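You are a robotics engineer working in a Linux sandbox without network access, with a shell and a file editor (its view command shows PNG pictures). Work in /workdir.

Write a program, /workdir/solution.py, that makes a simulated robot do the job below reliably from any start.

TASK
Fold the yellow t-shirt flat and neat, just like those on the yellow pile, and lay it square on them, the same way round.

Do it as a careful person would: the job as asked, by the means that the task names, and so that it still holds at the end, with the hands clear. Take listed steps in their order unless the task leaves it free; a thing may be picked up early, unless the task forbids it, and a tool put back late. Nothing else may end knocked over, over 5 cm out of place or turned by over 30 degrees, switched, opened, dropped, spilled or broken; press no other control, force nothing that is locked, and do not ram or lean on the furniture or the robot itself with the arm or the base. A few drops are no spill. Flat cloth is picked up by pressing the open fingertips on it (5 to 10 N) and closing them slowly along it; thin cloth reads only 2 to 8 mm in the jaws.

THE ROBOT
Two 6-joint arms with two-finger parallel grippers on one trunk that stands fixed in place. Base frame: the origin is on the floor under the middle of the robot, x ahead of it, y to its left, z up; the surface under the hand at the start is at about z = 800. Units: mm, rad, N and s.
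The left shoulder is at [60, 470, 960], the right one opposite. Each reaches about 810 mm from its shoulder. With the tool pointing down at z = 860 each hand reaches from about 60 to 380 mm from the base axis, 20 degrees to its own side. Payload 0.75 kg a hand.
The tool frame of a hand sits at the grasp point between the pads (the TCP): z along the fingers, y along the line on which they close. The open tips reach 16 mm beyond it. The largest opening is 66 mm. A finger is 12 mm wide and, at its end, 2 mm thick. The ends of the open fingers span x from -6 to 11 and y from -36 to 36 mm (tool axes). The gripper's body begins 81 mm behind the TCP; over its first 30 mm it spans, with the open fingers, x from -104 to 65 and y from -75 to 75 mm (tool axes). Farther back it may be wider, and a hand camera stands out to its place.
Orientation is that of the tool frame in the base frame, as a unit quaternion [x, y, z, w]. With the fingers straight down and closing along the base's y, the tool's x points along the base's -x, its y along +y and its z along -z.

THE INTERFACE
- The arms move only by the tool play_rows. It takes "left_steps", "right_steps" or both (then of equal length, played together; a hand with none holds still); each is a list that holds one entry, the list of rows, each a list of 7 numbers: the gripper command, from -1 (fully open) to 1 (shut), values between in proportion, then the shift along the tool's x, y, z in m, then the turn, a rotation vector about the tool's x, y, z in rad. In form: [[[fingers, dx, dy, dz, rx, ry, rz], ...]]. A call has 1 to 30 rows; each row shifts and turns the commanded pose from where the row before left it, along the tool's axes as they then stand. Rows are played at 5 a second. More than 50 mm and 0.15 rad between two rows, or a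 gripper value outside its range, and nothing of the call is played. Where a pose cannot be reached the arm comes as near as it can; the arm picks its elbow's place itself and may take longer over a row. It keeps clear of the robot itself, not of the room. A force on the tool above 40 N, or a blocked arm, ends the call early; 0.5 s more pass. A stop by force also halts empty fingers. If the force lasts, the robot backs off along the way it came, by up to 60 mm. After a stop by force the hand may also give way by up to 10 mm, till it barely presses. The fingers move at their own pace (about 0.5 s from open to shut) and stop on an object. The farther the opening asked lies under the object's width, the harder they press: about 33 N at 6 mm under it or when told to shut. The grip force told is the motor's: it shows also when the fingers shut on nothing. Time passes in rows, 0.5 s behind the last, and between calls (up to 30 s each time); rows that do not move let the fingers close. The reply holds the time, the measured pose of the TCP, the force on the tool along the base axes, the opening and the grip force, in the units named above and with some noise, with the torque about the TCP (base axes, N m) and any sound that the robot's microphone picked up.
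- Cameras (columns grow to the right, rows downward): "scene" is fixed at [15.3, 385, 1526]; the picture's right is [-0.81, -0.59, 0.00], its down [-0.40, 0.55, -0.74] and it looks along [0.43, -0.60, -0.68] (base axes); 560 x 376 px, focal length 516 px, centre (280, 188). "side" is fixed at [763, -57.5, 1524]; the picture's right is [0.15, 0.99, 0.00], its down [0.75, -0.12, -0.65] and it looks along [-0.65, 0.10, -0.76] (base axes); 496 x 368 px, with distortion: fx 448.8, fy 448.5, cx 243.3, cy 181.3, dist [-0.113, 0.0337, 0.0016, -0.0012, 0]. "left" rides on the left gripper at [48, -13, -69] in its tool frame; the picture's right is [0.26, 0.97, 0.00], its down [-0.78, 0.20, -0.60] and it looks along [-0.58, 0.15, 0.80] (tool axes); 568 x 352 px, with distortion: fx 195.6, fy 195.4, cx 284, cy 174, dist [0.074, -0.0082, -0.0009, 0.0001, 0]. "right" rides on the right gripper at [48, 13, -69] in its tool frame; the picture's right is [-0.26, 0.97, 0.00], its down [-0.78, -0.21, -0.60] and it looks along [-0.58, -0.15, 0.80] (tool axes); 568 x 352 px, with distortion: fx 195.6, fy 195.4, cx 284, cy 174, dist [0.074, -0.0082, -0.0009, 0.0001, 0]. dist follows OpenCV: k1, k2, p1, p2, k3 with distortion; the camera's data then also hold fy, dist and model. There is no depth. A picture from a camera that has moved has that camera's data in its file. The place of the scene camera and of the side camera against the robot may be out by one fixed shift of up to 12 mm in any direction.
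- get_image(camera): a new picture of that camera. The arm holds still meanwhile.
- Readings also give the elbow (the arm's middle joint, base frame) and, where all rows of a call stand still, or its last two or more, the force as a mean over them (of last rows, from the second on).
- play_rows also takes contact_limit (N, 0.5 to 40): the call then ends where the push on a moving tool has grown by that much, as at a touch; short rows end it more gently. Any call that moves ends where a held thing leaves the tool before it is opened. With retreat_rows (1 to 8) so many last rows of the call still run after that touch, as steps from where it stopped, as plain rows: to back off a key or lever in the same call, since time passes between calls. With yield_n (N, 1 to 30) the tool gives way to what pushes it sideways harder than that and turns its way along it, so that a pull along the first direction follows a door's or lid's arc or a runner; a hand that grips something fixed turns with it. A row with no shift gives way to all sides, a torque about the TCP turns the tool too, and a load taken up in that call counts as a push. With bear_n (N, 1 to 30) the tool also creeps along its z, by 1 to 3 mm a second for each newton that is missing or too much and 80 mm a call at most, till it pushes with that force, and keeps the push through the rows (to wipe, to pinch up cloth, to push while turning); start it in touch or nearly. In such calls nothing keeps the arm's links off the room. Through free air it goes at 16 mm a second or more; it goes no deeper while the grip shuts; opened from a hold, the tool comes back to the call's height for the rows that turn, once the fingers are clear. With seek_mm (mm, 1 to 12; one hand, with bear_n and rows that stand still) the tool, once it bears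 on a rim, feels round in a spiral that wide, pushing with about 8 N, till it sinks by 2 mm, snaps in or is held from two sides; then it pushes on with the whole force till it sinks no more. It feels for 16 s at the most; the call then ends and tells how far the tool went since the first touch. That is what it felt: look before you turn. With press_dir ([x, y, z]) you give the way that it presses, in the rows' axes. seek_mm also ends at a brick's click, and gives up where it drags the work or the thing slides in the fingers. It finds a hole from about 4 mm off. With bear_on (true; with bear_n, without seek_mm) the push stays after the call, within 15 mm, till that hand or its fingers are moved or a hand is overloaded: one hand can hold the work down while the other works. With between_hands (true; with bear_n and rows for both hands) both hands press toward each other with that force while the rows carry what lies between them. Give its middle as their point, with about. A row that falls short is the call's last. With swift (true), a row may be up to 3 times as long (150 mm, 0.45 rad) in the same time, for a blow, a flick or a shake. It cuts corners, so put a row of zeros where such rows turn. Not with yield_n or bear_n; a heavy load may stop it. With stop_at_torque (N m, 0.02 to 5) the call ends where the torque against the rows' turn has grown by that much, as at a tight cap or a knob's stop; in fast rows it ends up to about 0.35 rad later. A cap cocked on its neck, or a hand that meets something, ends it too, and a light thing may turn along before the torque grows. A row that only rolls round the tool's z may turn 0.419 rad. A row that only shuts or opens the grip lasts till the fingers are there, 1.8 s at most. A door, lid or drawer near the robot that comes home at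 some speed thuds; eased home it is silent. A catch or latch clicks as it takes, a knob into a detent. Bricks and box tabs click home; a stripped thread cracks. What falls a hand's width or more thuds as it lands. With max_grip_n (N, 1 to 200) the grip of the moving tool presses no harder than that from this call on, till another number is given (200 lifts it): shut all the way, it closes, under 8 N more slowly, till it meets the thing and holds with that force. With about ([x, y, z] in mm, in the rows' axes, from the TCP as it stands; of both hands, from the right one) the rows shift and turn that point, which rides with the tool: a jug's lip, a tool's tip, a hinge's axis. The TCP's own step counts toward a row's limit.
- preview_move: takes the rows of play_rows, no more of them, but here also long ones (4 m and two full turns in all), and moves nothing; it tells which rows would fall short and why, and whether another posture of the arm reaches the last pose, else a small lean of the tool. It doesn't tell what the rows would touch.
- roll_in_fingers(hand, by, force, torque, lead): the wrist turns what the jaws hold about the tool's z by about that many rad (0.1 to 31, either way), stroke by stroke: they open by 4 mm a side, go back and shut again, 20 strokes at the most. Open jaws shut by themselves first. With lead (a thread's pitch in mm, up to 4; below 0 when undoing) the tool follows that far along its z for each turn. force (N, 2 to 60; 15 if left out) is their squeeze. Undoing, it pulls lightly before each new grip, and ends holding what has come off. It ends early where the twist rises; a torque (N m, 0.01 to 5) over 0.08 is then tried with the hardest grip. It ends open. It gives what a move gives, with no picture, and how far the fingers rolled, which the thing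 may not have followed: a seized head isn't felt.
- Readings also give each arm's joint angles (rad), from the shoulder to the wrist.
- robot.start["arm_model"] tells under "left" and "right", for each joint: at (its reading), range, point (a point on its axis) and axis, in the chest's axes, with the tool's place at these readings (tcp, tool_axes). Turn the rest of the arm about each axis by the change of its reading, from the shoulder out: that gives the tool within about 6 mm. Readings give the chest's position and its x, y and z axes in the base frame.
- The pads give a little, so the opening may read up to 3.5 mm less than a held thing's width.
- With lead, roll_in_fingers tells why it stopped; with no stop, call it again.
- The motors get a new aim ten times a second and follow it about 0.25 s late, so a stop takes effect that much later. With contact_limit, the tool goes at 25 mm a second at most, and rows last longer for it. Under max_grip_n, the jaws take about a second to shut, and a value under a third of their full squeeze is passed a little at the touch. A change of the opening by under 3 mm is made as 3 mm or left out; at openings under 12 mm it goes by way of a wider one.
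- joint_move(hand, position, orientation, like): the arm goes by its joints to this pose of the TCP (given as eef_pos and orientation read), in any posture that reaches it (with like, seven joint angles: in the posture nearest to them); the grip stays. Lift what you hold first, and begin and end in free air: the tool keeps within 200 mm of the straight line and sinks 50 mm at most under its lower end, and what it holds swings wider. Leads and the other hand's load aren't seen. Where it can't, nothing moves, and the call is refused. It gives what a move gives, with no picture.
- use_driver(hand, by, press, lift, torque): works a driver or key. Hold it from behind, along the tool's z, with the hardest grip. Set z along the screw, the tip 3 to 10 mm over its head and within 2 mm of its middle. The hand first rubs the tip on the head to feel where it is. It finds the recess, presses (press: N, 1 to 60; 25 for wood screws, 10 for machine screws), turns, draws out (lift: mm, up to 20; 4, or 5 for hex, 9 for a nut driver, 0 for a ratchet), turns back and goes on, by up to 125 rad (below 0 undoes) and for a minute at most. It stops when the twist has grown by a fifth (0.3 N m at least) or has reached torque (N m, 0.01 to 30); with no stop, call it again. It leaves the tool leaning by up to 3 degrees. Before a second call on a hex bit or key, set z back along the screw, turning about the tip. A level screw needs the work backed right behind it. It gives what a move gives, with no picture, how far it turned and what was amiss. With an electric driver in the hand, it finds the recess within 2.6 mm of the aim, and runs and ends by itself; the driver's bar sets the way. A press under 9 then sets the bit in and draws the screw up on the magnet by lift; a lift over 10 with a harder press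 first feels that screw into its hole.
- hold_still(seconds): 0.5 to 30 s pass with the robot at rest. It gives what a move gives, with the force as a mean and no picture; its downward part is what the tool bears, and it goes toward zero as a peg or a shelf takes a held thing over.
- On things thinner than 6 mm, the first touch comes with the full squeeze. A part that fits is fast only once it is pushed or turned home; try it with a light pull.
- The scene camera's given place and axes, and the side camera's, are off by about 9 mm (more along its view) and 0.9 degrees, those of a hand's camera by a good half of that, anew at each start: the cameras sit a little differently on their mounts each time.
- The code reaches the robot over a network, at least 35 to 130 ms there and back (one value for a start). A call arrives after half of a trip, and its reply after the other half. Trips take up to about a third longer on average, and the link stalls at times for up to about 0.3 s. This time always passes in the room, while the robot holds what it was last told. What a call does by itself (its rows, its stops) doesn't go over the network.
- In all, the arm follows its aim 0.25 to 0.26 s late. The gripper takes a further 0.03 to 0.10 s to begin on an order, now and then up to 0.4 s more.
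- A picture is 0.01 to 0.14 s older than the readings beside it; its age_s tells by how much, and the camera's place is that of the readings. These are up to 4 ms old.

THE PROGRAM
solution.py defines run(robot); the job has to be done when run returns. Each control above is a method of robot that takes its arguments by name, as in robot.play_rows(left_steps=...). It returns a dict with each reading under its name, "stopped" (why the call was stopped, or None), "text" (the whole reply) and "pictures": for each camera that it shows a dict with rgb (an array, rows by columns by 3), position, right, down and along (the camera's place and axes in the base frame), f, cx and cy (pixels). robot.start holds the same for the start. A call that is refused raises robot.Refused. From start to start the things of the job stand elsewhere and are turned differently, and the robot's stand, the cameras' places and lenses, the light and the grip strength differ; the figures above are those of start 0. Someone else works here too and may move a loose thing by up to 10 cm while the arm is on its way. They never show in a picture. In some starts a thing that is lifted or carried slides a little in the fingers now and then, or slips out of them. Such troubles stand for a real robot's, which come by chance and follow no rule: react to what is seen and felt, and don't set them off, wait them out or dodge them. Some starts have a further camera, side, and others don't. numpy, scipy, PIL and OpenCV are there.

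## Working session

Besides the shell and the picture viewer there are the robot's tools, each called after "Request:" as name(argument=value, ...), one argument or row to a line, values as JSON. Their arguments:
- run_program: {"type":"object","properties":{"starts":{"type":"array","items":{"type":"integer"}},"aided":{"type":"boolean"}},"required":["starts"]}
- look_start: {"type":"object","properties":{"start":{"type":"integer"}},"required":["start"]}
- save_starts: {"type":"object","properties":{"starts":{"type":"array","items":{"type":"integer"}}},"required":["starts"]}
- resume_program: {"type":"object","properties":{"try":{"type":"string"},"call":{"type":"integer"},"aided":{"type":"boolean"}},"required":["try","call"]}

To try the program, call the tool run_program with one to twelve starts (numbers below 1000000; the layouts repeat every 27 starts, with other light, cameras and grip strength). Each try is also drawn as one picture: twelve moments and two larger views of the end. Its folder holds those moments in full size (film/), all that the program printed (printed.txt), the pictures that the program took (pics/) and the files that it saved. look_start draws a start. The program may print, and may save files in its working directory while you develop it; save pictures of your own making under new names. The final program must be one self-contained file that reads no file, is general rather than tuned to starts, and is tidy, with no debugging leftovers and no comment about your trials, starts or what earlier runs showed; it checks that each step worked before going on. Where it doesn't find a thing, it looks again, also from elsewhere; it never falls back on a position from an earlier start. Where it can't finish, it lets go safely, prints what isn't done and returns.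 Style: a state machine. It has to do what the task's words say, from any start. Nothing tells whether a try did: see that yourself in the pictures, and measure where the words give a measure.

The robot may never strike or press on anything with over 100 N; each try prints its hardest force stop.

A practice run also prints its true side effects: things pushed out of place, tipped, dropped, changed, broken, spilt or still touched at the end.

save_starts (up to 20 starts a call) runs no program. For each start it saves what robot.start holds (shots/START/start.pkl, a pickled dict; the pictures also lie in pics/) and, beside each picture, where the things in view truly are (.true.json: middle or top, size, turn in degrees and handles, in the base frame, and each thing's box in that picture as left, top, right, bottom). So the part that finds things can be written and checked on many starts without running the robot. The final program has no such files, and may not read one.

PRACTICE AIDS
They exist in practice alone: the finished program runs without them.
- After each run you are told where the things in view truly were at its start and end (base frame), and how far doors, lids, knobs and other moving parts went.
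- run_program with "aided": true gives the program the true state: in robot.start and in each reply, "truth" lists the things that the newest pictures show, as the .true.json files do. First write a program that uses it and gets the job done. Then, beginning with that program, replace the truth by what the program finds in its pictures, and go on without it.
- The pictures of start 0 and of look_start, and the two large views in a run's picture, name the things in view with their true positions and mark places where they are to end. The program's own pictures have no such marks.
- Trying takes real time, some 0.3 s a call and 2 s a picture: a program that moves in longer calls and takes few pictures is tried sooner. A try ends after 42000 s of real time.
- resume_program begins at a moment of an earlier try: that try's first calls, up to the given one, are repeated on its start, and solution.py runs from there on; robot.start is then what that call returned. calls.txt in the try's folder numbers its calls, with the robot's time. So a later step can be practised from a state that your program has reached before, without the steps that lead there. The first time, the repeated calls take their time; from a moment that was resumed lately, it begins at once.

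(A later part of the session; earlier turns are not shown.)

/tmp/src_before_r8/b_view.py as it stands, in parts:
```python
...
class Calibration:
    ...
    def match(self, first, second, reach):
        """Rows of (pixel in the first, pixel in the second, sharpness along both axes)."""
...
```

View /workdir/view/a.png

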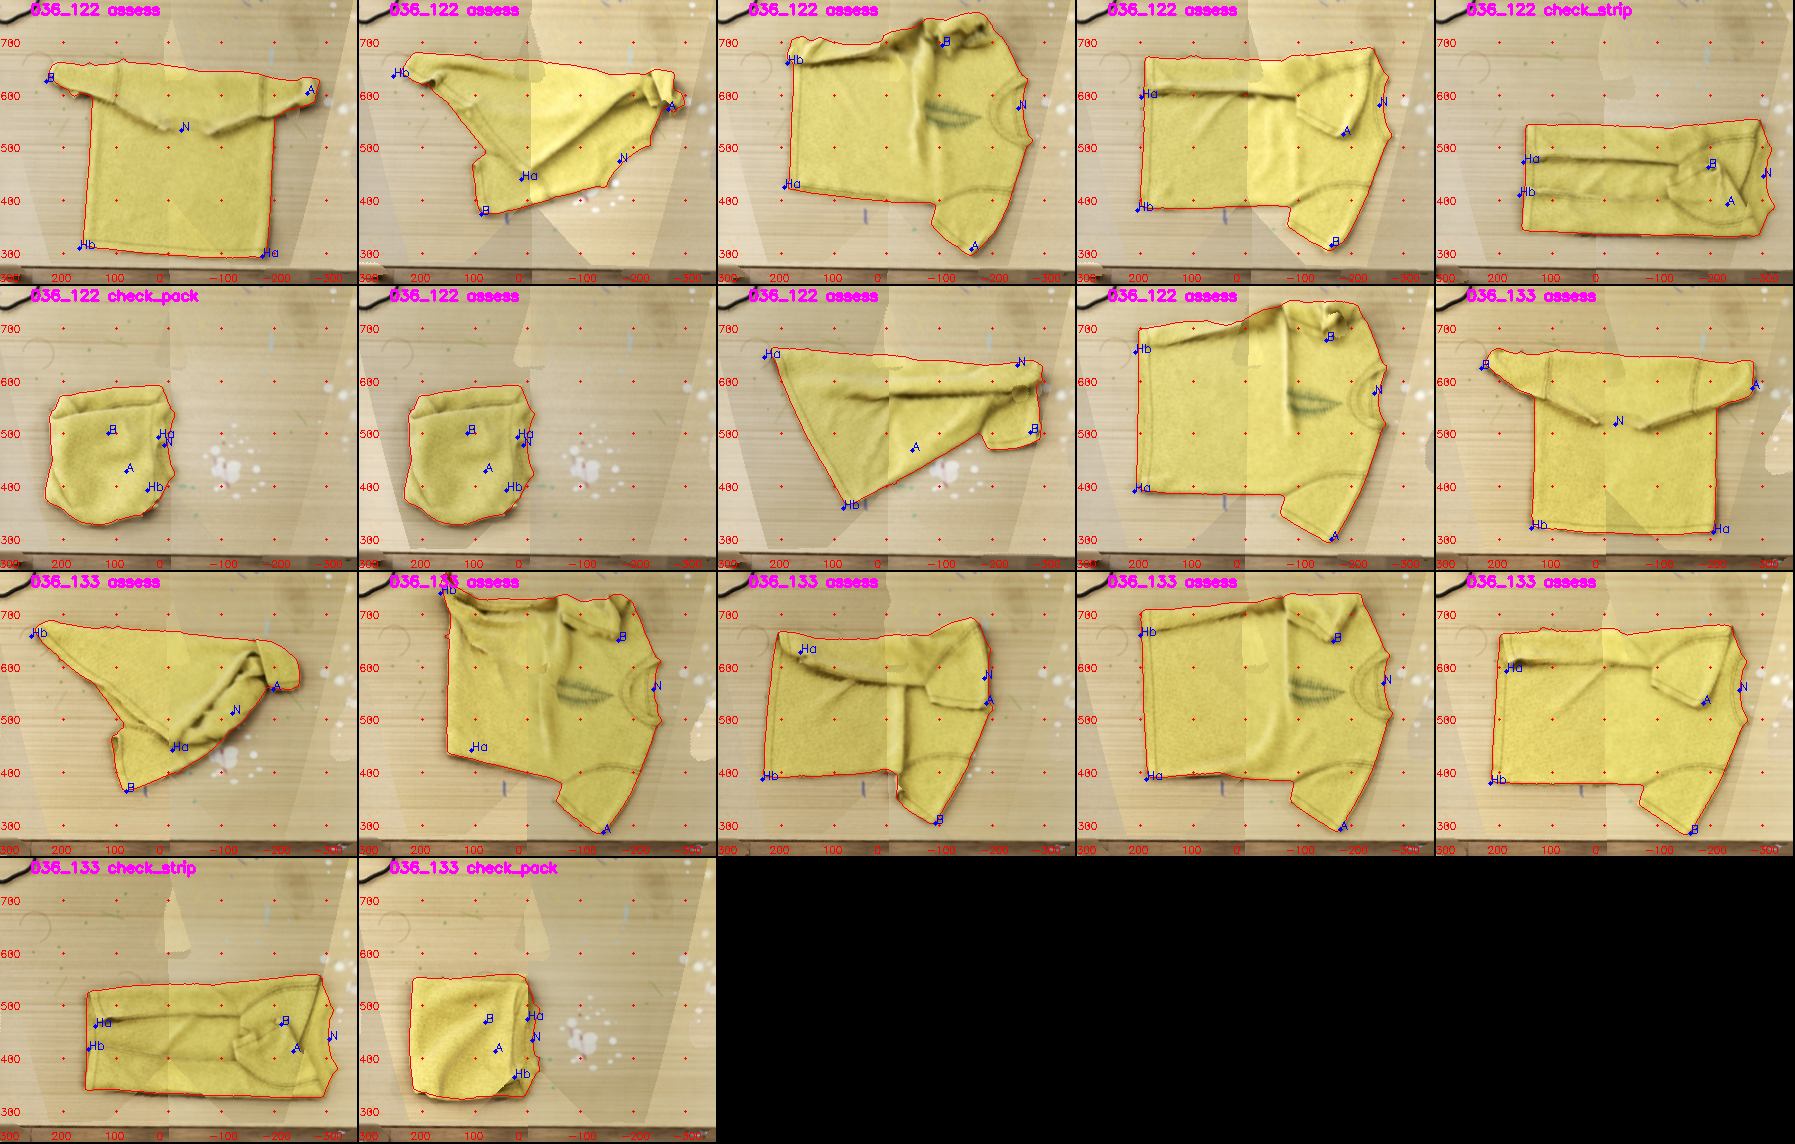

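```bash
cd /workdir; cat src/c_sight.py; cat tools/st.py
```

```text
# ---------------------------------------------------------------- seeing cloth

class Sight:
    """What some views show together on a level plane: yellow cloth, the ink of its print and bare ground."""

    def __init__(self, views, grid, height=TABLE + 4):
        self.grid = grid
        total, share, inked = np.zeros((3, *grid.shape), np.float32)
        self.bare = np.zeros(grid.shape, bool)
        for view in views:
            yellow, ink, weight = self.classify(view, grid, height)
            total += weight
            share += weight * yellow
            inked += weight * ink
            self.bare |= (yellow < 0.15) & (weight > 0.1 * weight.max())
        self.seen = total > 0
        self.yellow = self.seen & (share > 0.5 * total) & ~self.bare
        self.ink = inked / (total + 1e-12)

    @staticmethod
    def classify(view, grid, height):
        """How yellow (0 to 1) each cell looks, how much darker than a fold's warm shade, and how sharply the view sees it."""
        smooth = cv2.GaussianBlur(view.rgb, (0, 0), 0.6)
        tone = np.log(smooth + 8)
        hue = (tone - np.log(290 - smooth)) @ (-1.5, 2.5, -1.0)
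        light = cv2.GaussianBlur(view.rgb.max(-1), (0, 0), 1.0)
        dark = light < 0.45 * np.percentile(light, 85)
        fingers = morph(morph(dark, cv2.MORPH_OPEN, 3), cv2.MORPH_DILATE, 4)
        flat, seen = view.flatten(np.dstack([hue, tone @ (-1.0, 0.4, 0.27), fingers]), grid, height)
        seen &= flat[..., 2] < 0.01
        drop = view.position[2] - height
        distance = np.hypot(np.linalg.norm(grid.places - view.position[:2], axis=-1), drop)
        seen &= distance < 2.3 * drop
        if seen.sum() < 500:
            return np.zeros((3, *grid.shape), np.float32)
        index = flat[..., 0]
        wood = np.percentile(index[seen], 20)
        wood = np.median(index[seen & (index < wood + 0.2)])
        coloured = seen & (index > wood + 0.3)
        if coloured.sum() < 200:
            return np.zeros(grid.shape), np.zeros(grid.shape), seen * (drop / distance ** 2) ** 2
        cloth = np.percentile(index[coloured], 30)
        yellow = np.clip((index - wood) / (cloth - wood), 0, 1)
        return yellow, flat[..., 1] - np.median(flat[..., 1][coloured]), seen * (drop / distance ** 2) ** 2

    def patches(self, least=4000.0, outside=None):
        """The patches of cloth larger than an area, the largest first; a rectangle may be left out."""
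        mask = self.yellow if outside is None else self.yellow & (outside.beyond(self.grid.places) > 0)
        mask = morph(morph(mask, cv2.MORPH_CLOSE, 2), cv2.MORPH_OPEN, 2)
        outlines, _ = cv2.findContours(mask.astype(np.uint8), cv2.RETR_EXTERNAL, cv2.CHAIN_APPROX_NONE)
        found = [Patch(self, self.grid.place(o[:, 0])) for o in outlines if cv2.contourArea(o) * self.grid.step ** 2 > least]
        return sorted(found, key=lambda patch: -patch.area)


class Box(NamedTuple):
    centre: np.ndarray
    along: np.ndarray
    length: float
    width: float

    def point(self, along=0.0, across=0.0):
        return self.centre + self.along * along + left_of(self.along) * across

    def local(self, places):
        return (places - self.centre) @ np.array([self.along, left_of(self.along)]).T

    def beyond(self, places):
        """How far places lie outside the rectangle."""
        return (np.abs(self.local(places)) - (self.length / 2, self.width / 2)).max(-1)


class Patch:
    """The outline of a piece of cloth."""

    def __init__(self, sight, outline):
        self.sight, self.grid, self.outline = sight, sight.grid, outline
        self.mask = self.grid.fill(outline)
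        self.points = self.grid.places[self.mask]
        self.area = len(self.points) * self.grid.step ** 2
        self.centre = self.points.mean(0)
        rim = morph(self.mask, cv2.MORPH_DILATE, 2) & ~self.mask
        self.hidden = max(float((~sight.seen[part]).mean()) for part in (rim, self.mask))

    def tip(self, way, near=None, within=np.inf):
        """The point of the outline that lies farthest along a direction."""
        ring = resampled(self.outline, 2.0)
        if near is not None:
            gap = np.linalg.norm(ring - near, axis=1)
            ring = ring[gap <= max(within, gap.min())]
        reach = ring @ way
        close = (reach > reach.max() - 3) & (np.linalg.norm(ring - ring[np.argmax(reach)], axis=1) < 20)
        return ring[close].mean(0)

    def profile(self, way, place, offsets):
        """How far the cloth reaches from a place along a direction, on lines so far to the left of it."""
        ahead, aside = np.array([way, left_of(way)]) @ (self.outline - place).T
        return np.array([ahead[np.abs(aside - offset) < 2.5].max(initial=0.0) for offset in offsets])

    def end(self, way, place):
        """Where the cloth ends along a direction, on the line through a place."""
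        return place + way * self.profile(way, place, (-4.0, 0.0, 4.0)).max()

    def print_near(self, place, within):
        """The darkest spot of ink near a place, and how much it stands out from the cloth round it."""
        inner = (morph(self.mask, cv2.MORPH_ERODE, 4) & self.sight.seen).astype(np.float32)
        ink = np.clip(self.sight.ink, -0.1, 0.2) * inner
        spot, wide = (cv2.GaussianBlur(ink, (0, 0), s / self.grid.step) / (cv2.GaussianBlur(inner, (0, 0), s / self.grid.step) + 0.1)
                      for s in (11.0, 40.0))
        near = np.linalg.norm(self.grid.places - place, axis=-1) < within
        _, strength, _, pixel = cv2.minMaxLoc((spot - wide) * near)
        return self.grid.place(pixel), strength

    def around(self, place, radius):
        return self.points[np.linalg.norm(self.points - place, axis=1) < radius]

    def box(self, way):
        """The smallest rectangle round the patch, its first axis being the one nearest to a direction."""
        angle = cv2.minAreaRect(self.outline.astype(np.float32))[2]
        along = direction(heading(way) + wrap(angle - heading(way), 90))
        axes = np.array([along, left_of(along)])
        low, high = (self.outline @ axes.T).min(0), (self.outline @ axes.T).max(0)
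        return Box((low + high) / 2 @ axes, along, *(high - low))

    def flaps(self):
        """(end, outward direction, score) of the parts that stick out; those between two notches come first."""
        ring = resampled(self.outline, 3.0)
        hull = cv2.convexHull(ring.astype(np.float32))
        depth = np.array([cv2.pointPolygonTest(hull, point, True) for point in ring.tolist()])
        around = np.arange(1, 34)
        found = []
        for i in np.flatnonzero(depth < 2.0):
            before, after = (i - around) % len(ring), (i + around) % len(ring)
            notches = np.array([before[np.argmax(depth[before] + around * 0.05)], after[np.argmax(depth[after] + around * 0.05)]])
            root, chord = ring[notches].mean(0), np.diff(ring[notches], axis=0)[0]
            way = unit([chord[1], -chord[0]])
            way *= np.sign(way @ (ring[i] - root) + 1e-9)
            part = ring[np.concatenate([before, after])]
            middle = part[np.argmin(np.abs((part - root) @ unit(chord)) + 1e3 * ((part - root) @ way < 0))]
            length = (middle - root) @ way
            found.append((middle, way, 3 * depth[notches].min() + 40 * length / (np.linalg.norm(chord) + 20)))
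        flaps = []
        for flap in sorted(found, key=lambda flap: -flap[2]):
            if all(np.linalg.norm(flap[0] - other[0]) > 60 for other in flaps):
                flaps.append(flap)
        return flaps


def resampled(outline, step):
    """A closed outline, smoothed a little, with evenly spaced points."""
    ring = sum(np.roll(outline, shift, 0) for shift in range(-2, 3)) / 5
    ring = np.vstack([ring, ring[:1]])
    run = np.concatenate([[0.0], np.cumsum(np.linalg.norm(np.diff(ring, axis=0), axis=1))])
    return np.column_stack([np.interp(np.arange(0, run[-1], step), run, column) for column in ring.T])


# One side of a flat t-shirt: along the seam from the hem, and outward from the seam.
BODY_WIDTH, BODY_LENGTH = 348.0, 482.0
PRINT = np.array([315.0, -BODY_WIDTH / 2])
ARMPIT, CUFF_LOW, CUFF_TOP, SHOULDER_END = np.array([(288.0, 0.0), (287.0, 36.0), (374.0, 86.0), (432.0, 0.0)])
SIDE_LINE = np.vstack([np.linspace((60.0, 0.0), ARMPIT, 14), np.linspace(ARMPIT, CUFF_LOW, 5),
                       np.linspace(CUFF_LOW, CUFF_TOP, 9), np.linspace(CUFF_TOP, SHOULDER_END, 9)])
HEM_LINE = np.vstack([np.linspace((180.0, 0.0), (0.0, 0.0), 10), np.linspace((0.0, 0.0), (0.0, -BODY_WIDTH), 17),
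                      np.linspace((0.0, -BODY_WIDTH), (180.0, -BODY_WIDTH), 10)])
# The collar's end of the outline: from the middle of the neck sideways, and outward.
COLLAR_LINE = np.array([(0.0, 0.0), (37.0, 6.0), (56.0, 17.0), (74.0, 2.0), (90.0, -4.0)])


class Side(NamedTuple):
    """A side seam with its sleeve, as found in an outline."""
    origin: np.ndarray
    along: np.ndarray
    out: np.ndarray
    misfit: float

    def place(self, local):
        return self.origin + np.asarray(local) @ np.array([self.along, self.out])

    def local(self, place):
        return (place - self.origin) @ np.array([self.along, self.out]).T

    def opposite(self):
        return self._replace(origin=self.place((0.0, -BODY_WIDTH)), out=-self.out)


def find_sides(patch, line, anchor):
    """Where a line of the shirt's pattern lies on the outline, the best fit first.

    The anchor is a distance from the hem at which the line has 180 mm of straight seam behind it.
    """
    ring = resampled(patch.outline, 3.0)
    tree = cKDTree(ring)
    turning = np.sign(cv2.contourArea(ring.astype(np.float32), True))
    guesses = []
    for i in range(0, len(ring), 2):
        for way in (1, -1):
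            along = unit(ring[i] - ring[(i - 60 * way) % len(ring)])
            side = Side(ring[i] - along * anchor, along, -left_of(along) * way * turning, 0.0)
            guesses.append(side._replace(misfit=np.minimum(tree.query(side.place(line))[0], 30).mean()))
    fitted = []
    for side in sorted(guesses, key=lambda side: side.misfit)[:16]:
        for _ in range(12):
            points = side.place(line)
            gap, nearest = tree.query(points)
            weight = 1 / (1 + (gap / 8) ** 2)
            mine, theirs = (np.average(p, 0, weight) for p in (points, ring[nearest]))
            m = ((points - mine) * weight[:, None]).T @ (ring[nearest] - theirs)
            spin = turn(UP * heading([m[0, 0] + m[1, 1], m[0, 1] - m[1, 0]]))[:2, :2]
            side = Side(theirs + spin @ (side.origin - mine), spin @ side.along, spin @ side.out, np.sqrt((gap ** 2).mean()))
        fitted.append(side)
    sides = []
    for side in sorted(fitted, key=lambda side: side.misfit):
        if all(np.linalg.norm(side.place(CUFF_TOP) - other.place(CUFF_TOP)) > 60 for other in sides):
            sides.append(side)
    return sides


def find_neck(patch, way, place):
    """The middle of the collar where the cloth ends beyond a place, and how far the outline is from a collar's."""
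    sideways = np.arange(-84.0, 85.0, 3.0)
    collar = np.interp(np.abs(sideways), *COLLAR_LINE.T)
    fits = []
    for shift in np.arange(-45.0, 46.0, 3.0):
        rest = patch.profile(way, place, sideways + shift) - collar
        slope, level = np.polyfit(sideways, rest, 1)
        fits.append((np.std(rest - np.clip(slope, -0.15, 0.15) * sideways), shift, level))
    misfit, shift, level = min(fits)
    return place + way * level + left_of(way) * shift, misfit


# ---------------------------------------------------------------- seeing the bench and the pile's board

BOARD_LENGTH, BOARD_WIDTH, BOARD_TOP = 310.0, 270.0, TABLE + 9


def find_board(views, grid):
    """The rectangle that has the board's grey-blue inside its rim and wood outside, and the share of the rim that shows so."""
    total, votes = np.zeros((2, *grid.shape), np.float32)
    for view in views:
        yellow, _, weight = Sight.classify(view, grid, BOARD_TOP)
        weight = weight * (yellow < 0.3)
        tone = np.log(cv2.GaussianBlur(view.rgb, (0, 0), 0.8) + 8)
        blue = view.flatten(tone[..., 2] - tone[..., 0], grid, BOARD_TOP)[0]
        if (weight > 0).sum() > 500:
            total += weight
            votes += weight * np.clip((blue - np.median(blue[weight > 0])) / 0.2 - 1, -1, 1)
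    votes /= total + 1e-12
    stencil = Grid(-220, 222, -220, 222, grid.step)
    middle = stencil.places.mean((0, 1))
    best = (-np.inf,)
    for angle in np.arange(-45.0, 45.0, 1.5):
        along = direction(angle)
        depth = np.minimum(BOARD_LENGTH / 2 - np.abs((stencil.places - middle) @ along),
                           BOARD_WIDTH / 2 - np.abs((stencil.places - middle) @ left_of(along)))
        rim = (np.clip(depth / 2, -1, 1) * (np.abs(depth) < 12)).astype(np.float32)
        _, score, _, pixel = cv2.minMaxLoc(cv2.filter2D(votes, -1, rim / np.abs(rim).sum(), borderType=cv2.BORDER_CONSTANT))
        best = max(best, (score, angle, pixel))
    return Box(grid.place(best[2]), direction(best[1]), BOARD_LENGTH, BOARD_WIDTH), best[0]


def find_edge(views):
    """The x of the bench's near edge: coming from the middle, the first place where the wood ends."""
    grid = Grid(150, 640, -260, 260, 2.0)
    wood = []
    for view in views:
        light, seen = view.flatten(view.rgb.sum(-1), grid)
        yellow, _, weight = Sight.classify(view, grid, TABLE)
        usable = seen & (yellow < 0.3)
        middle = usable & (weight > 0) & (grid.places[..., 0] > 420)
        if middle.sum() > 500:
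            wood.append(np.where(usable, light / np.median(light[middle]), np.nan))
    level = np.ma.median(np.ma.masked_invalid(np.hstack(wood)), axis=1).filled(0)
    drop = np.maximum(level[:-4] - level[4:], 0) / (level[:-4] + 0.1) * (level[:-4] > 0.7)
    row = int(np.argmax(drop > 0.6 * drop.max()))
    row += int(np.argmax(drop[row:row + 6])) + 2
    return float(grid.places[row, 0, 0])
"""st.py RUN state[,state] [res]: ortho photo of the last survey views made in these states"""
exec(open('/workdir/tools/dv.py').read())
def last_views(d,state,n=None):
    F=sorted(glob.glob(f'{d}/v*_{state}_*.pkl')); out=[]
    for f in F[::-1]:
        if out and abs(pickle.load(open(f,'rb'))['rep']['time_s']-pickle.load(open(out[-1],'rb'))['rep']['time_s'])>5: break
        out.append(f)
    return out[::-1]
def marks(im,G,f):
    for t in pickle.load(open(f,'rb'))['rep'].get('truth',[]):
        if t['name']=='yellow t-shirt':
            for p,n in zip(t['own_corners']+[t['neck']],['Hb','Ha','A','B','N']): dot(im,G,p,n)
if __name__=='__main__':
    res=float(sys.argv[3]) if len(sys.argv)>3 else 2.; G=Grid(220,820,-400,380,res); ims=[]; lab=[]
    for state in sys.argv[2].split(','):
        for d in runs(sys.argv[1]):
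            F=last_views(d,state)
            if not F: continue
            C=calib(d); V=[C.correct(load(f)) for f in F]; im=photo(V,G); ticks(im,G)
            for p in Sight(V,G).patches()[:1]: draw(im,G,p.outline)
            marks(im,G,F[-1]); ims.append(im); lab.append(d.split('/')[-1].replace('start','')+' '+state)
    sheet(ims,int(1600/G.shape[1]),'/workdir/view/a.png',lab)
```

```bash
cd /workdir; export OMP_NUM_THREADS=1; for s in 122 112 133; do sed -n '/== fold_half/,/== check_pack/p' runs/036_start$s/log.txt | cut -c1-170; done; cat tools/hf.py | head -30; ls runs/036_start122 | grep fold_half
```

```text
== fold_half call 116 t 154.1
   truth [[410, 163, 825], [473, 154, 816], [393, -232, 809], [462, -196, 817]] neck [445.0, -301.0, 802.0] top 830.0 corners [[338, 163, 809], [334, -289, 806], [555, -2
   board truth [491.0, -571.0, 804.0] 4.0 top [492.0, -564.0, 840.0] -85.0 seen (array([ 482., -580.]), 3)
  #117 rows=7 t=156.8 dt=2.7 wall=3878
      l [522, 155, 847, 1, 0, -6] err=[-1.3 -0.1  2. ] F=[ 1.2 -0.1  1.4] open=44.7
      r [357, 163, 852, 31, 36, 22] err=[ -8.1  -7.7 -28.5] F=[-1.2 -2.4  1.2] open=45.3   
  #118 rows=3 t=158.2 dt=1.4 wall=3924
      l [519, 156, 794, 1, 0, -6] err=[ 0.8 -1.6  7.1] F=[-1.4  1.3 13.8] open=44.7
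      r [355, 160, 799, 31, 36, 22] err=[-4.6  3.5 10.6] F=[-0.8 -2.6 17.2] open=45.6   
  #119 rows=10 t=160.8 dt=2.6 wall=4043
      l [520, 140, 792, 1, 0, -12] err=[ 4.1 -0.7  9.5] F=[ 1.6 -0.2  7. ] open=3.6
      r [365, 147, 803, 31, 36, 22] err=[-8.   6.9  6.7] F=[ 2.3  7.7 15.7] open=2.4   
      peek truth [[407, 175, 826], [485, 159, 821], [393, -224, 810], [462, -186, 816]] neck [443.0, -296.0, 802.0] top 829.0
  #121 rows=11 t=163.9 dt=3.1 wall=4164
      l [521, 234, 1115, 0, 6, -15] err=[ 0.8  1.7 -0.4] F=[-5.2  1.8 -4.7] open=3.6
      r [360, 234, 1115, 0, 52, 60] err=[ -0.3  -1.1 -26.8] F=[-0.2 -4.   0.1] open=2.4   
      peek truth [[411, 231, 1096], [473, 244, 1128], [430, 81, 810], [499, 113, 818]] neck [476.0, 6.0, 802.0] top 1131.0
  #123 rows=11 t=166.9 dt=3.0 wall=4275
      l [521, 117, 926, -2, 0, -12] err=[1.1 0.4 3.6] F=[-5.3  2.9 -1. ] open=3.6
      r [360, 104, 935, -20, 36, 22] err=[-1.3  2.6 -1.1] F=[2.6 5.4 0.2] open=2.4   
      peek truth [[392, 83, 896], [484, 113, 950], [429, 80, 810], [499, 117, 816]] neck [478.0, 8.0, 802.0] top 952.0
   collar -12.190562844001988 expected -18.190562844001988 side 590.634892348322 ahead 0.0
  #127 rows=6 t=169.3 dt=2.4 wall=4371
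      l [521, 44, 852, -4, 3, -15] err=[0.8 0.6 5.1] F=[-5.2  4.3 -0.2] open=3.6
      r [360, 40, 852, -34, 36, 22] err=[-1.   1.9 -0.8] F=[ 2.5  3.4 -2. ] open=2.4   
      peek truth [[394, 39, 823], [485, 41, 874], [429, 80, 809], [500, 111, 816]] neck [478.0, 8.0, 802.0] top 877.0
  #129 rows=5 t=171.2 dt=1.9 wall=4429
      l [521, 14, 940, -4, 10, -22] err=[ 1.4 -2.   5.6] F=[ 1.9 -2.1 -1.2] open=29.7
      r [360, 10, 940, -34, 36, 22] err=[-1.8  0.5  1.1] F=[ 0.2  0.  -2.9] open=30.3   
== check_pack call 129 t 171.2
== fold_half call 107 t 146.0
   truth [[411, 155, 817], [483, 135, 810], [405, -232, 813], [463, -209, 823]] neck [447.0, -298.0, 802.0] top 829.0 corners [[340, 161, 813], [327, -287, 810], [559, -2
   board truth [491.0, -567.0, 804.0] 15.0 top [490.0, -560.0, 840.0] -74.0 seen (array([ 488., -572.]), 15)
  #108 rows=7 t=148.8 dt=2.8 wall=3879
      l [520, 159, 847, 2, 0, -6] err=[ 1.  -1.8  6.6] F=[ 0.8 -0.5  1.9] open=44.7
      r [354, 165, 852, 32, 36, 22] err=[0.1 1.9 3.4] F=[0.4 1.4 1.5] open=45.1   
  #109 rows=3 t=150.0 dt=1.2 wall=3901
      l [517, 160, 794, 2, 0, -6] err=[ 1.9 -2.2  8.9] F=[ 0.5  0.7 10.7] open=44.9
      r [353, 162, 799, 32, 36, 22] err=[ 1.3  6.1 15.5] F=[-0.2 -0.2  7. ] open=45.3   
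  #110 rows=10 t=152.7 dt=2.7 wall=4021
      l [518, 144, 792, 2, 0, -12] err=[ 3.6 -0.5 11.6] F=[ 2.9  0.9 12.5] open=4.5
      r [361, 148, 799, 32, 36, 22] err=[ 0.7  9.1 15.3] F=[ 1.7  8.4 10.2] open=3.6   
  #111 rows=11 t=155.5 dt=2.8 wall=4147
      l [519, 235, 1115, 0, 6, -15] err=[-1.1  1.9  1.7] F=[-6.9  1.8 -4.4] open=3.9
      r [357, 235, 1115, 0, 52, 61] err=[-1.8  2.7  2.2] F=[ 0.6 -3.9 -0.2] open=3.3   
      peek truth [[379, 212, 1110], [482, 237, 1105], [408, 78, 812], [468, 96, 822]] neck [444.0, 5.0, 802.0] top 1124.0
  #113 rows=11 t=158.5 dt=3.0 wall=4268
      l [519, 118, 926, -2, 0, -12] err=[-4.7 -0.3  6.5] F=[-4.6  4.4 -0.6] open=3.9
      r [357, 105, 935, -20, 36, 22] err=[-0.5  2.2  4.4] F=[ 1.6  6.1 -0.4] open=3.2   
      peek truth [[381, 76, 913], [479, 118, 917], [408, 78, 812], [468, 96, 822]] neck [444.0, 6.0, 802.0] top 943.0
   collar -17.20540810565319 expected -17.20540810565319 side 558.4212085916034 ahead 10.0
  #117 rows=6 t=160.8 dt=2.3 wall=4371
      l [529, 39, 852, -4, 5, -16] err=[-3.8 -0.2  6.3] F=[-1.3  1.1  1.4] open=4.0
      r [367, 35, 852, -34, 36, 22] err=[-0.1  0.9  2.5] F=[ 2.4  4.1 -0.6] open=3.2   
      peek truth [[380, 27, 813], [491, 45, 842], [408, 77, 812], [469, 93, 819]] neck [444.0, 6.0, 802.0] top 872.0
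  #119 rows=5 t=162.7 dt=1.9 wall=4455
      l [529, 9, 940, -4, 12, -23] err=[-3.7 -0.1 12.7] F=[ 4.1 -3.6 -0.4] open=30.0
      r [367, 5, 940, -34, 36, 22] err=[2.3 1.5 0.6] F=[ 0.4  0.3 -2.2] open=30.2   
== check_pack call 119 t 162.7
== fold_half call 150 t 196.7
   truth [[418, 152, 818], [461, 140, 814], [413, -236, 811], [465, -213, 822]] neck [437.0, -305.0, 802.0] top 826.0 corners [[336, 162, 802], [324, -295, 805], [557, -2
   board truth [521.0, -580.0, 804.0] -6.0 top [522.0, -574.0, 840.0] -94.0 seen (array([ 518., -582.]), -6)
  #151 rows=7 t=199.5 dt=2.8 wall=4928
      l [510, 160, 847, 0, 0, -6] err=[ 0.4 -3.9  5.8] F=[ 0.7 -0.1  1.1] open=44.8
      r [354, 162, 851, 40, 28, 23] err=[1.7 1.6 4.6] F=[0.6 1.3 0.3] open=45.1   
  #152 rows=3 t=201.0 dt=1.5 wall=4965
      l [508, 162, 794, 0, 0, -6] err=[ 1.8 -3.6 10.6] F=[-2.4  2.1 16.4] open=44.8
      r [353, 159, 798, 40, 28, 23] err=[ 4.1  5.3 16.7] F=[-0.5 -3.8 10.1] open=45.1   
  #153 rows=10 t=203.6 dt=2.6 wall=5126
      l [509, 145, 796, 0, 0, -12] err=[ 3.5 -3.3  9.2] F=[1.2 1.6 9.1] open=3.7
      r [364, 146, 798, 40, 28, 23] err=[ 1.3  9.8 16.7] F=[ 2.3  8.7 11.3] open=3.0   
  #154 rows=11 t=206.5 dt=2.9 wall=5273
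      l [510, 234, 1115, 0, 4, -14] err=[-0.2 -1.4  2.5] F=[-6.3  1.5 -4.5] open=3.7
      r [360, 234, 1115, 0, 45, 64] err=[ 2.4 -2.3  1.5] F=[-0.4 -6.7 -1. ] open=2.2   
      peek truth [[408, 219, 1107], [459, 231, 1116], [415, 63, 811], [468, 83, 822]] neck [433.0, -9.0, 802.0] top 1126.0
  #156 rows=10 t=209.3 dt=2.8 wall=5379
      l [510, 116, 926, 0, 0, -12] err=[-0.4 -1.6  5.8] F=[-5.6  3.9 -0.6] open=3.7
      r [360, 104, 935, -24, 28, 23] err=[1.5 0.7 1.9] F=[ 2.7  6.  -0.2] open=2.2   
      peek truth [[394, 77, 904], [465, 104, 936], [414, 63, 812], [466, 86, 822]] neck [434.0, -8.0, 802.0] top 940.0
   collar -20.49038450452747 expected -18.49038450452747 side 559.0 ahead 10.0
  #160 rows=6 t=211.6 dt=2.3 wall=5473
      l [520, 36, 852, 0, 3, -15] err=[ 0.9 -3.7  7.9] F=[-2.3  2.5 -0.3] open=3.7
      r [370, 32, 852, -40, 28, 23] err=[1.  0.5 1.2] F=[ 1.9  4.7 -1.3] open=2.2   
      peek truth [[370, 25, 822], [484, 15, 855], [413, 62, 810], [469, 79, 816]] neck [434.0, -8.0, 802.0] top 869.0
  #162 rows=5 t=213.4 dt=1.8 wall=5542
      l [520, 6, 940, 0, 10, -22] err=[ 1.9 -3.1 11.5] F=[ 5.7 -5.1 -0.1] open=29.6
      r [370, 2, 940, -40, 28, 23] err=[ 0.4 -0.8 -0.1] F=[ 0.1  0.  -2.3] open=30.3   
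== check_pack call 162 t 213.4
"""hf.py RUNS: strip before and pack after the half fold"""
exec(open('/workdir/tools/st.py').read().split("if __name__")[0])
ims=[];lab=[]
for R in sys.argv[1].split(','):
  for d in runs(R):
    F=last_views(d,'check_pack'); F0=last_views(d,'check_strip')
    if not F or not F0: continue
    C=calib(d); row=[]
    for FF,box,h in ((F0,(290,590,-350,190),807),(F,(290,590,-60,270),815)):
        V=[C.correct(load(f)) for f in FF]; G=Grid(*box,1.4); im=photo(V,G,h); ticks(im,G); marks(im,G,FF[-1]); row.append(im)
    ims.append(np.hstack(row)); lab.append(d.split('/')[-1].replace('start',''))
sheet(ims,3,'/workdir/view/a.png',lab)
k120_fold_half_side.png
k122_fold_half_side.png
k124_fold_half_side.png
k128_fold_half_side.png
s116_fold_half.pk
v038_fold_half_left.pkl
v039_fold_half_right.pkl
```

```bash
cd /workdir; export OMP_NUM_THREADS=1; head -c 1500 runs/036_start122/calls.txt; echo; sed -n '116,124p' runs/036_start122/calls.txt | cut -c1-400; ls runs/036_start122/pics | head -5; cat runs/036_start122/pics/*001*.json | head -c 900; echo; python3 - <<'EOF'
import re,glob,numpy as np
for f in sorted(glob.glob('/workdir/runs/036_*/log.txt')+glob.glob('/workdir/runs/027_*/log.txt')):
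    st=''
    for l in open(f):
        if l.startswith('=='): st=l.split()[1]
        if l.startswith('  #'): call=l.split()[0]
        m=re.match(r'\s+([lr]) (\[.*?\]) err=\[(.*?)\] F=\[(.*?)\]',l)
        if m:
            e=np.array(m[3].split(),float)
            if np.abs(e).max()>21: print(f.split('/')[-2],st,call,l.strip()[:150])
EOF
```

```text
1 1.4 s play_rows
2 1.6 s get_image
3 1.7 s get_image
4 4.0 s play_rows
5 4.1 s get_image
6 4.2 s get_image
7 6.3 s play_rows
8 6.4 s get_image
9 6.6 s get_image
10 9.4 s play_rows
11 9.6 s get_image
12 9.7 s get_image
13 11.8 s play_rows
14 11.9 s get_image
15 12.0 s get_image
16 13.9 s play_rows
17 14.0 s get_image
18 14.2 s get_image
19 22.3 s play_rows
20 22.4 s get_image
21 24.7 s play_rows
22 24.8 s get_image
23 28.1 s play_rows
24 28.2 s get_image
25 31.0 s play_rows
26 32.4 s play_rows
27 34.4 s play_rows
28 37.7 s play_rows
29 37.8 s get_image
30 41.4 s play_rows
31 41.5 s get_image
32 41.6 s get_image
33 43.9 s play_rows
34 44.0 s get_image
35 46.3 s play_rows
36 47.6 s play_rows
37 49.6 s play_rows
38 49.8 s get_image
39 52.3 s play_rows
40 52.4 s get_image
41 53.7 s play_rows
42 55.0 s play_rows
43 56.2 s play_rows
44 61.2 s play_rows
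45 63.4 s play_rows
46 63.5 s get_image
47 63.7 s get_image
48 66.0 s play_rows
49 66.2 s get_image
50 66.3 s get_image
51 69.4 s play_rows
52 70.7 s play_rows
53 73.2 s play_rows
54 75.7 s play_rows
55 75.8 s get_image
56 77.1 s play_rows
57 78.4 s play_rows
58 79.6 s play_rows
59 80.9 s play_rows
60 85.2 s play_rows
61 87.3 s play_rows
62 87.4 s get_image
63 87.5 s get_image
64 89.9 s play_rows
65 90.0 s get_image
66 90.2 s get_image
67 92.5 s play_rows
68 93.9 s play_rows
69 96.4 s play_rows
70 99.1 s play_rows
71 99.3 s get_image
72 101.8 s play_rows
73 101.9 s get_image
74 104.4 s play_rows
75 104.6 s get_image
76 106.4 s play_r
116 154.3 s get_image
117 156.8 s play_rows
118 158.2 s play_rows
119 160.8 s play_rows
120 161.0 s get_image
121 163.9 s play_rows
122 164.0 s get_image
123 166.9 s play_rows
124 167.0 s get_image
000_left.json
000_left.png
000_right.json
000_right.png
000_scene.json

027_start101 stack #135 l [363, 52, 792, -90, 32, 0] err=[-35.2  -4.6  15.1] F=[-0.5 -0.8  6.5] open=30.0 ['stopped in row 5 (left hand): the force on the tool passed its lim
027_start101 stack #158 l [353, 48, 792, -90, 32, 0] err=[-37.2  -5.   14.7] F=[-0.5  0.2  6.8] open=37.2 ['stopped in row 4 (left hand): the force on the tool passed its lim
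027_start101 stack #185 l [343, 54, 792, -94, 32, -2] err=[-23.7  -4.3  13.9] F=[ 2.5 -0.1  3.6] open=13.0 ['stopped in row 7 (left hand): the force on the tool passed its li
027_start84 fetch_pile #202 r [754, -661, 796, -6, 41, -4] err=[ 5.8  0.3 21.6] F=[-3.7 -0.9 18.4] open=66.1
027_start84 stack #218 l [405, 7, 782, -92, 21, -1] err=[-30.4  -8.7  17.9] F=[-9.6  7.  11.9] open=12.6 ['stopped in row 9 (left hand): the force on the tool passed its lim
027_start89 stack #183 l [373, 55, 784, -90, 32, 0] err=[-35.3  -7.9  20.6] F=[-0.7  2.5  3.5] open=30.9 ['stopped in row 5 (left hand): the force on the tool passed its lim
027_start91 stack #157 l [384, 34, 787, -92, 32, -1] err=[-46.5  -1.   15.3] F=[-5.2  4.3  1.6] open=29.6 ['stopped in row 5 (left hand): the force on the tool passed its li
027_start91 stack #184 l [356, 34, 788, -98, 32, -4] err=[-26.5  -2.1  13.4] F=[-5.3  5.9 10.6] open=15.3 ['stopped in row 8 (left hand): the force on the tool passed its li
027_start99 stack #184 l [404, 34, 792, -96, 32, -4] err=[-25.4  -1.1  11.7] F=[ 0.6 -0.1  2.3] open=12.9 ['stopped in row 7 (left hand): the force on the tool passed its li
036_start122 fold_near #110 r [472, -201, 915, 82, -28, 1] err=[ 4.8  3.7 26.3] F=[-5.2 -2.1 -1.7] open=30.3
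036_start122 fold_half #117 r [357, 163, 852, 31, 36, 22] err=[ -8.1  -7.7 -28.5] F=[-1.2 -2.4  1.2] open=45.3
036_start122 fold_half #121 r [360, 234, 1115, 0, 52, 60] err=[ -0.3  -1.1 -26.8] F=[-0.2 -4.   0.1] open=2.4cat: 'runs/036_start122/pics/*001*.json': No such file or directory
```

```bash
cd /workdir; export OMP_NUM_THREADS=1; sed -n '/== fold_near/,/== fold_half/p' runs/036_start122/log.txt | cut -c1-200;  sed -n '/== fold_near/,/== check_strip/p' runs/036_start112/log.txt | cut -c1-200
```

```text
== fold_near call 102 t 136.5
   truth [[381, 206, 810], [596, 198, 816], [525, -186, 816], [315, -163, 806]] neck [580.0, -253.0, 802.0] top 833.0 corners [[381, 206, 810], [304, -161, 810], [690, -231, 810], [659, 204, 804]]
   board truth [491.0, -571.0, 804.0] 4.0 top [492.0, -564.0, 840.0] -85.0 seen (array([ 482., -580.]), 3)
  #103 rows=4 t=139.1 dt=2.6 wall=3449
      l [390, 173, 845, -90, 0, 0] err=[-1.4 -0.2  4.6] F=[ 0.4 -0.2  1.1] open=50.4
      r [310, -159, 845, 99, 0, 0] err=[ 3.1 -0.3  4.4] F=[ 1.1 -0.4  1. ] open=50.1   
  #104 rows=3 t=140.4 dt=1.3 wall=3473
      l [388, 175, 792, -90, 0, 0] err=[ 2.2 -3.7  8.5] F=[-2.2  1.1 17. ] open=49.8
      r [308, -161, 792, 99, 0, 0] err=[4.2 2.1 9.9] F=[-1.3 -1.2 15. ] open=49.8   
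  #105 rows=7 t=142.5 dt=2.1 wall=3583
      l [399, 174, 796, -90, 0, 0] err=[-1.9 -3.5  5.1] F=[-4.9  3.3  8.5] open=2.7
      r [319, -159, 794, 99, 0, 0] err=[-1.   1.8  7.9] F=[-3.5 -2.5  8.5] open=3.3   
  #106 rows=6 t=144.4 dt=1.9 wall=3674
      l [289, 130, 825, -91, 0, 0] err=[ 3.4 -0.7  2.3] F=[ 2.5 -2.1 -1.5] open=2.7
      r [200, -201, 845, 98, 0, 0] err=[ 2.3 -1.   0.5] F=[ 1.7  2.7 -0.9] open=3.3   
      peek truth [[290, 162, 838], [473, 154, 816], [394, -230, 813], [205, -204, 849]] neck [445.0, -301.0, 802.0] top 867.0
  #108 rows=10 t=147.2 dt=2.8 wall=3783
      l [397, 130, 827, -89, -30, 0] err=[ 2.2 -1.2  1.4] F=[-4.7  3.2 -0.3] open=2.7
      r [442, -201, 827, 82, -30, 0] err=[4.  0.5 3.8] F=[-4.  -2.1 -0.2] open=3.3   
      peek truth [[401, 164, 839], [473, 154, 816], [393, -232, 809], [450, -198, 836]] neck [445.0, -301.0, 802.0] top 849.0
  #110 rows=5 t=149.1 dt=1.9 wall=3845
      l [427, 130, 915, -89, -29, -1] err=[ 1.7 -2.6  5.2] F=[-0.8 -0.6 -1.2] open=29.7
      r [472, -201, 915, 82, -28, 1] err=[ 4.8  3.7 26.3] F=[-5.2 -2.1 -1.7] open=30.3   
== check_strip call 110 t 149.1
   truth [[410, 163, 825], [473, 154, 816], [393, -232, 809], [462, -196, 817]] neck [445.0, -301.0, 802.0] top 830.0 corners [[338, 163, 809], [334, -289, 806], [555, -284, 811], [536, 160, 804]]
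   board truth [491.0, -571.0, 804.0] 4.0 top [492.0, -564.0, 840.0] -85.0 seen (array([ 482., -580.]), 3)
  #111 rows=8 t=151.4 dt=2.3 wall=3854
      l [262, 135, 1165, 0, 2, -3] err=[-0.2  3.9  4.8] F=[-0.5  0.1 -1.4] open=65.4
      r [262, -135, 1165, 0, 2, 3] err=[  3.4   1.4 -16.2] F=[ 0.1  0.1 -2.3] open=66.0   
  #114 rows=8 t=154.1 dt=2.7 wall=3865
      l [382, 200, 1115, -90, 4, -3] err=[0.1 2.2 2.6] F=[ 0.1 -0.8  2.7] open=65.4
      r [382, -200, 1115, 90, 4, 3] err=[  0.9   0.4 -19. ] F=[0.3 0.8 0.8] open=66.0   
   square [437.7 -79.4] [  1.3 478.9 223.1  90.3]
== fold_half call 116 t 154.1
== fold_near call 93 t 128.8
   truth [[373, 209, 809], [601, 183, 810], [532, -184, 817], [298, -174, 804]] neck [577.0, -250.0, 802.0] top 825.0 corners [[373, 209, 809], [298, -174, 804], [688, -230, 807], [646, 208, 807]]
   board truth [491.0, -567.0, 804.0] 15.0 top [490.0, -560.0, 840.0] -74.0 seen (array([ 488., -572.]), 15)
  #94 rows=4 t=131.2 dt=2.4 wall=3425
      l [383, 180, 845, -90, 0, 0] err=[-1.7 -2.5  9.5] F=[0.2 0.  0.8] open=50.0
      r [302, -166, 845, 106, 0, 0] err=[ 4.8 -1.3  9.7] F=[ 0.6 -0.1  1.1] open=49.6   
  #95 rows=3 t=132.5 dt=1.3 wall=3445
      l [380, 182, 792, -90, 0, 0] err=[ 1.5 -4.8 10.1] F=[-0.9  0.  11. ] open=49.7
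      r [300, -168, 792, 106, 0, 0] err=[ 5.3  3.5 11.1] F=[-1.6 -1.   9.7] open=49.2   
  #96 rows=7 t=134.5 dt=2.0 wall=3547
      l [390, 182, 792, -90, 0, 0] err=[-1.6 -3.8 10.5] F=[-5.5  3.2 12.9] open=4.0
      r [309, -165, 792, 106, 0, 0] err=[ 3.2  3.6 11.4] F=[-3.9 -3.6 16.2] open=3.9   
  #97 rows=6 t=136.3 dt=1.8 wall=3640
      l [288, 130, 825, -93, 0, 0] err=[-2.9 -0.5  3.4] F=[ 2.  -3.1 -1.2] open=2.8
      r [189, -209, 845, 103, 0, 0] err=[4.4 0.3 2. ] F=[ 2.2  1.9 -1.8] open=3.0   
      peek truth [[269, 151, 835], [483, 134, 810], [405, -231, 817], [193, -215, 847]] neck [447.0, -298.0, 802.0] top 861.0
  #99 rows=11 t=139.3 dt=3.0 wall=3779
      l [392, 130, 827, -87, -30, 0] err=[-1.6  0.1  5.2] F=[-4.6  3.5 -0.3] open=2.8
      r [456, -209, 827, 77, -30, 0] err=[ 1. -1.  4.] F=[-5.7 -2.8 -0.2] open=2.9   
      peek truth [[381, 154, 844], [483, 135, 810], [406, -232, 814], [455, -213, 834]] neck [447.0, -298.0, 802.0] top 847.0
  #101 rows=5 t=141.1 dt=1.8 wall=3842
      l [422, 130, 915, -87, -30, 0] err=[-2.7  3.5  7.4] F=[-0.4  0.6 -1. ] open=29.7
      r [486, -209, 915, 77, -25, 3] err=[3.3 2.4 2.2] F=[ 0.3 -0.6 -0.3] open=29.9   
== check_strip call 101 t 141.1
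```

```bash
cd /workdir; export OMP_NUM_THREADS=1; python3 - <<'EOF'
import re,glob,numpy as np,collections
E=collections.defaultdict(list)
for f in sorted(glob.glob('/workdir/runs/036_*/log.txt')+glob.glob('/workdir/runs/027_*/log.txt')):
    st=''
    for l in open(f):
        if l.startswith('=='): st=l.split()[1]
        if l.startswith('  #'): call=l.split()[0]
        m=re.match(r'\s+([lr]) (\[.*?\]) err=\[(.*?)\] F=\[(.*?)\]',l)
        if m:
            e=np.array(m[3].split(),float); p=eval(m[2])
            if p[2]>900:
                E[st].append(np.linalg.norm(e))
                if np.linalg.norm(e)>14: print(f.split('/')[-2],st,call,l.strip()[:110])
for k,v in E.items(): print(k,len(v),np.percentile(v,[50,90,99,100]).round(1))
EOF
```

```text
027_start84 spread #43 r [458, -299, 1190, 0, 9, 4] err=[-2.7 14.1  0.2] F=[ 5.2 12.1  4.1] open=3.4
027_start99 spread #41 l [416, 221, 1190, 0, 8, -6] err=[-8.4  4.5 13.1] F=[-2.5 -0.5 -3.9] open=3.8
027_start99 lay_flat #119 r [366, -158, 1325, 103, 40, 20] err=[  1.2   9.6 -11.6] F=[-0.6 -1.9 -3.5] open=3.0
036_start122 fold_near #110 r [472, -201, 915, 82, -28, 1] err=[ 4.8  3.7 26.3] F=[-5.2 -2.1 -1.7] open=30.3
036_start122 check_strip #111 r [262, -135, 1165, 0, 2, 3] err=[  3.4   1.4 -16.2] F=[ 0.1  0.1 -2.3] open=66.0
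036_start122 check_strip #114 r [382, -200, 1115, 90, 4, 3] err=[  0.9   0.4 -19. ] F=[0.3 0.8 0.8] open=66.0
036_start122 fold_half #121 r [360, 234, 1115, 0, 52, 60] err=[ -0.3  -1.1 -26.8] F=[-0.2 -4.   0.1] open=2.4
calibrate 192 [3.2 5.2 8.2 9.8]
pick_up 87 [3.7 6.6 7.4 7.6]
trail 64 [3.9 6.2 8.1 8.5]
take_tail 333 [3.2 5.6 7.3 9.5]
spread 488 [ 3.7  6.7 11.6 16.2]
assess 254 [ 4.1  7.4 10.2 11. ]
lay_flat 288 [ 4.3  7.7  9.9 15.1]
fold_near 24 [ 4.6  8.1 22.8 27. ]
check_strip 48 [ 4.1  6.1 17.9 19. ]
fold_half 72 [ 3.6  6.7 17.2 26.8]
check_pack 54 [ 3.5  5.9  9.5 10. ]
fetch_pile 128 [4.1 6.2 9.2 9.5]
recover 15 [4.1 6.1 8.2 8.6]
stack 28 [3.4 7.5 9.5 9.9]
inspect 24 [ 4.1  5.6  9.5 10.7]
put_back 27 [4.5 6.7 7.8 8.1]
```

```bash
cd /workdir; export OMP_NUM_THREADS=1; python3 - <<'EOF'
import re,glob,numpy as np,collections
for f in sorted(glob.glob('/workdir/runs/036_*/log.txt')):
    st='';row=[];n=0
    for l in open(f):
        if l.startswith('=='):
            if row: print(f.split('/')[-2][-3:],n,' '.join(row)); row=[]
            st=l.split()[1]; n+=st=='assess'
        m=re.match(r'\s+([lr]) (\[.*?\]) err=\[(.*?)\] F=\[(.*?)\] open=(\S+)',l)
        if m and st=='lay_flat':
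            F=np.array(m[4].split(),float); p=eval(m[2]); e=np.array(m[3].split(),float)
            if m[1]=='l': L=(p,F,m[5],e)
            elif float(m[5])<20 and p[2]>815: row.append(f"| d{np.linalg.norm(np.array(p[:3])+e-L[0][:3]-L[3]):.0f} F{-L[1][1]:5.1f},{F[1]:5.1f} o{L[2]},{m[5]}")
EOF
python3 tools/seq.py 036 112,114,119 assess,check_strip,check_pack 2.1 "(240,780,-360,320)"
```

```text
110 2 | d360 F -2.0, -2.3 o4.0,2.5 | d365 F  2.2,  2.7 o4.0,2.5 | d364 F -2.0, -1.6 o4.2,2.5 | d354 F -2.9, -2.9 o4.0,2.5
110 3 | d352 F  3.2,  3.8 o4.2,3.1 | d358 F  7.5,  6.6 o4.2,3.1 | d345 F  0.4, -0.9 o4.2,3.1 | d344 F  6.7,  6.8 o4.2,3.1
110 4 | d362 F -1.7, -3.0 o4.0,3.6 | d362 F  0.6,  1.0 o4.0,3.6 | d362 F -2.2, -3.1 o4.0,3.6 | d362 F -3.1, -3.1 o3.9,3.6
110 5 | d357 F -2.4, -1.0 o3.6,3.3 | d366 F  1.4,  1.0 o3.6,3.1 | d360 F -3.1, -2.9 o3.6,3.3 | d353 F  3.6,  3.6 o3.6,3.1
110 6 | d359 F -1.3, -3.0 o3.1,3.4 | d363 F  0.3,  1.2 o3.1,3.4 | d363 F -4.0, -3.7 o3.1,3.4 | d360 F -4.0, -2.2 o3.1,3.4
110 7 | d359 F -1.7, -2.0 o3.0,3.6 | d365 F  1.4,  0.4 o3.0,3.6 | d365 F -3.3, -3.3 o3.0,3.6 | d353 F  3.4,  2.4 o3.0,3.4
110 9 | d361 F -2.3, -2.3 o4.0,3.1 | d365 F  1.4,  0.8 o4.0,3.0 | d361 F -2.1, -2.4 o4.0,3.1 | d361 F -2.5, -2.8 o4.0,3.0
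112 2 | d356 F -3.2, -2.2 o2.8,3.4 | d360 F  1.0,  0.2 o2.8,3.3 | d357 F -3.1, -2.6 o2.8,3.4 | d359 F -3.0, -3.0 o2.8,3.3
112 3 | d358 F -2.5, -2.4 o3.7,3.0 | d364 F  1.3,  0.7 o3.7,3.0 | d366 F -3.0, -3.7 o3.7,3.0 | d354 F  4.3,  2.5 o3.7,3.0
114 1 | d355 F -2.5, -2.3 o3.4,3.2 | d363 F  0.8,  0.8 o3.4,3.2 | d355 F -2.1, -3.0 o3.4,3.2 | d357 F -1.9, -1.2 o3.4,3.2
114 2 | d362 F -2.6, -2.1 o3.5,2.9 | d362 F  0.8,  1.5 o3.5,2.9 | d359 F -3.4, -3.1 o3.5,2.9 | d355 F  3.6,  3.7 o3.5,2.9
119 2 | d360 F -2.1, -2.1 o4.3,3.1 | d360 F  0.9,  1.0 o4.3,3.1 | d355 F -2.2, -3.2 o4.3,3.1 | d357 F -1.8, -3.1 o4.3,3.1
119 3 | d357 F -3.1, -2.4 o3.5,3.1 | d368 F  0.9,  1.3 o3.5,3.1 | d368 F -3.1, -2.8 o3.5,3.1 | d359 F  2.9,  3.8 o3.5,3.1
122 2 | d360 F -3.0, -2.1 o2.1,3.6 | d360 F  1.6,  0.7 o2.1,3.6 | d356 F -3.2, -1.6 o2.1,3.6 | d354 F -2.2, -2.5 o2.1,3.6
122 3 | d354 F -3.0,  0.1 o3.3,3.0 | d361 F  1.0,  1.1 o3.3,3.0 | d360 F -3.1, -3.4 o3.3,3.0 | d359 F  3.4,  2.9 o3.3,3.0
122 6 | d362 F -2.9, -1.9 o3.3,3.3 | d361 F  0.6,  0.9 o3.3,3.3 | d360 F -2.3, -2.5 o3.3,3.3 | d361 F -2.2, -2.3 o3.3,3.3
133 2 | d359 F -2.7, -3.0 o3.3,3.3 | d361 F  0.8,  1.3 o3.3,3.3 | d360 F -3.0, -1.1 o3.3,3.3 | d358 F -3.0, -3.6 o3.3,3.3
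133 3 | d351 F  0.1, -0.3 o3.3,3.0 | d357 F  4.0,  4.9 o3.3,3.0 | d348 F -0.2,  0.6 o3.3,3.0 | d346 F  6.0,  5.0 o3.3,3.0
133 4 | d358 F -2.6, -3.8 o3.3,3.0 | d363 F  1.1,  0.9 o3.3,3.0 | d361 F -2.9, -3.3 o3.3,3.0 | d359 F -3.1, -3.7 o3.3,2.6
133 5 | d364 F -1.9, -2.9 o3.0,3.0 | d362 F  0.6,  1.6 o3.0,3.0 | d361 F -3.2, -3.4 o3.0,3.0 | d354 F  3.1,  3.3 o3.0,3.0
```

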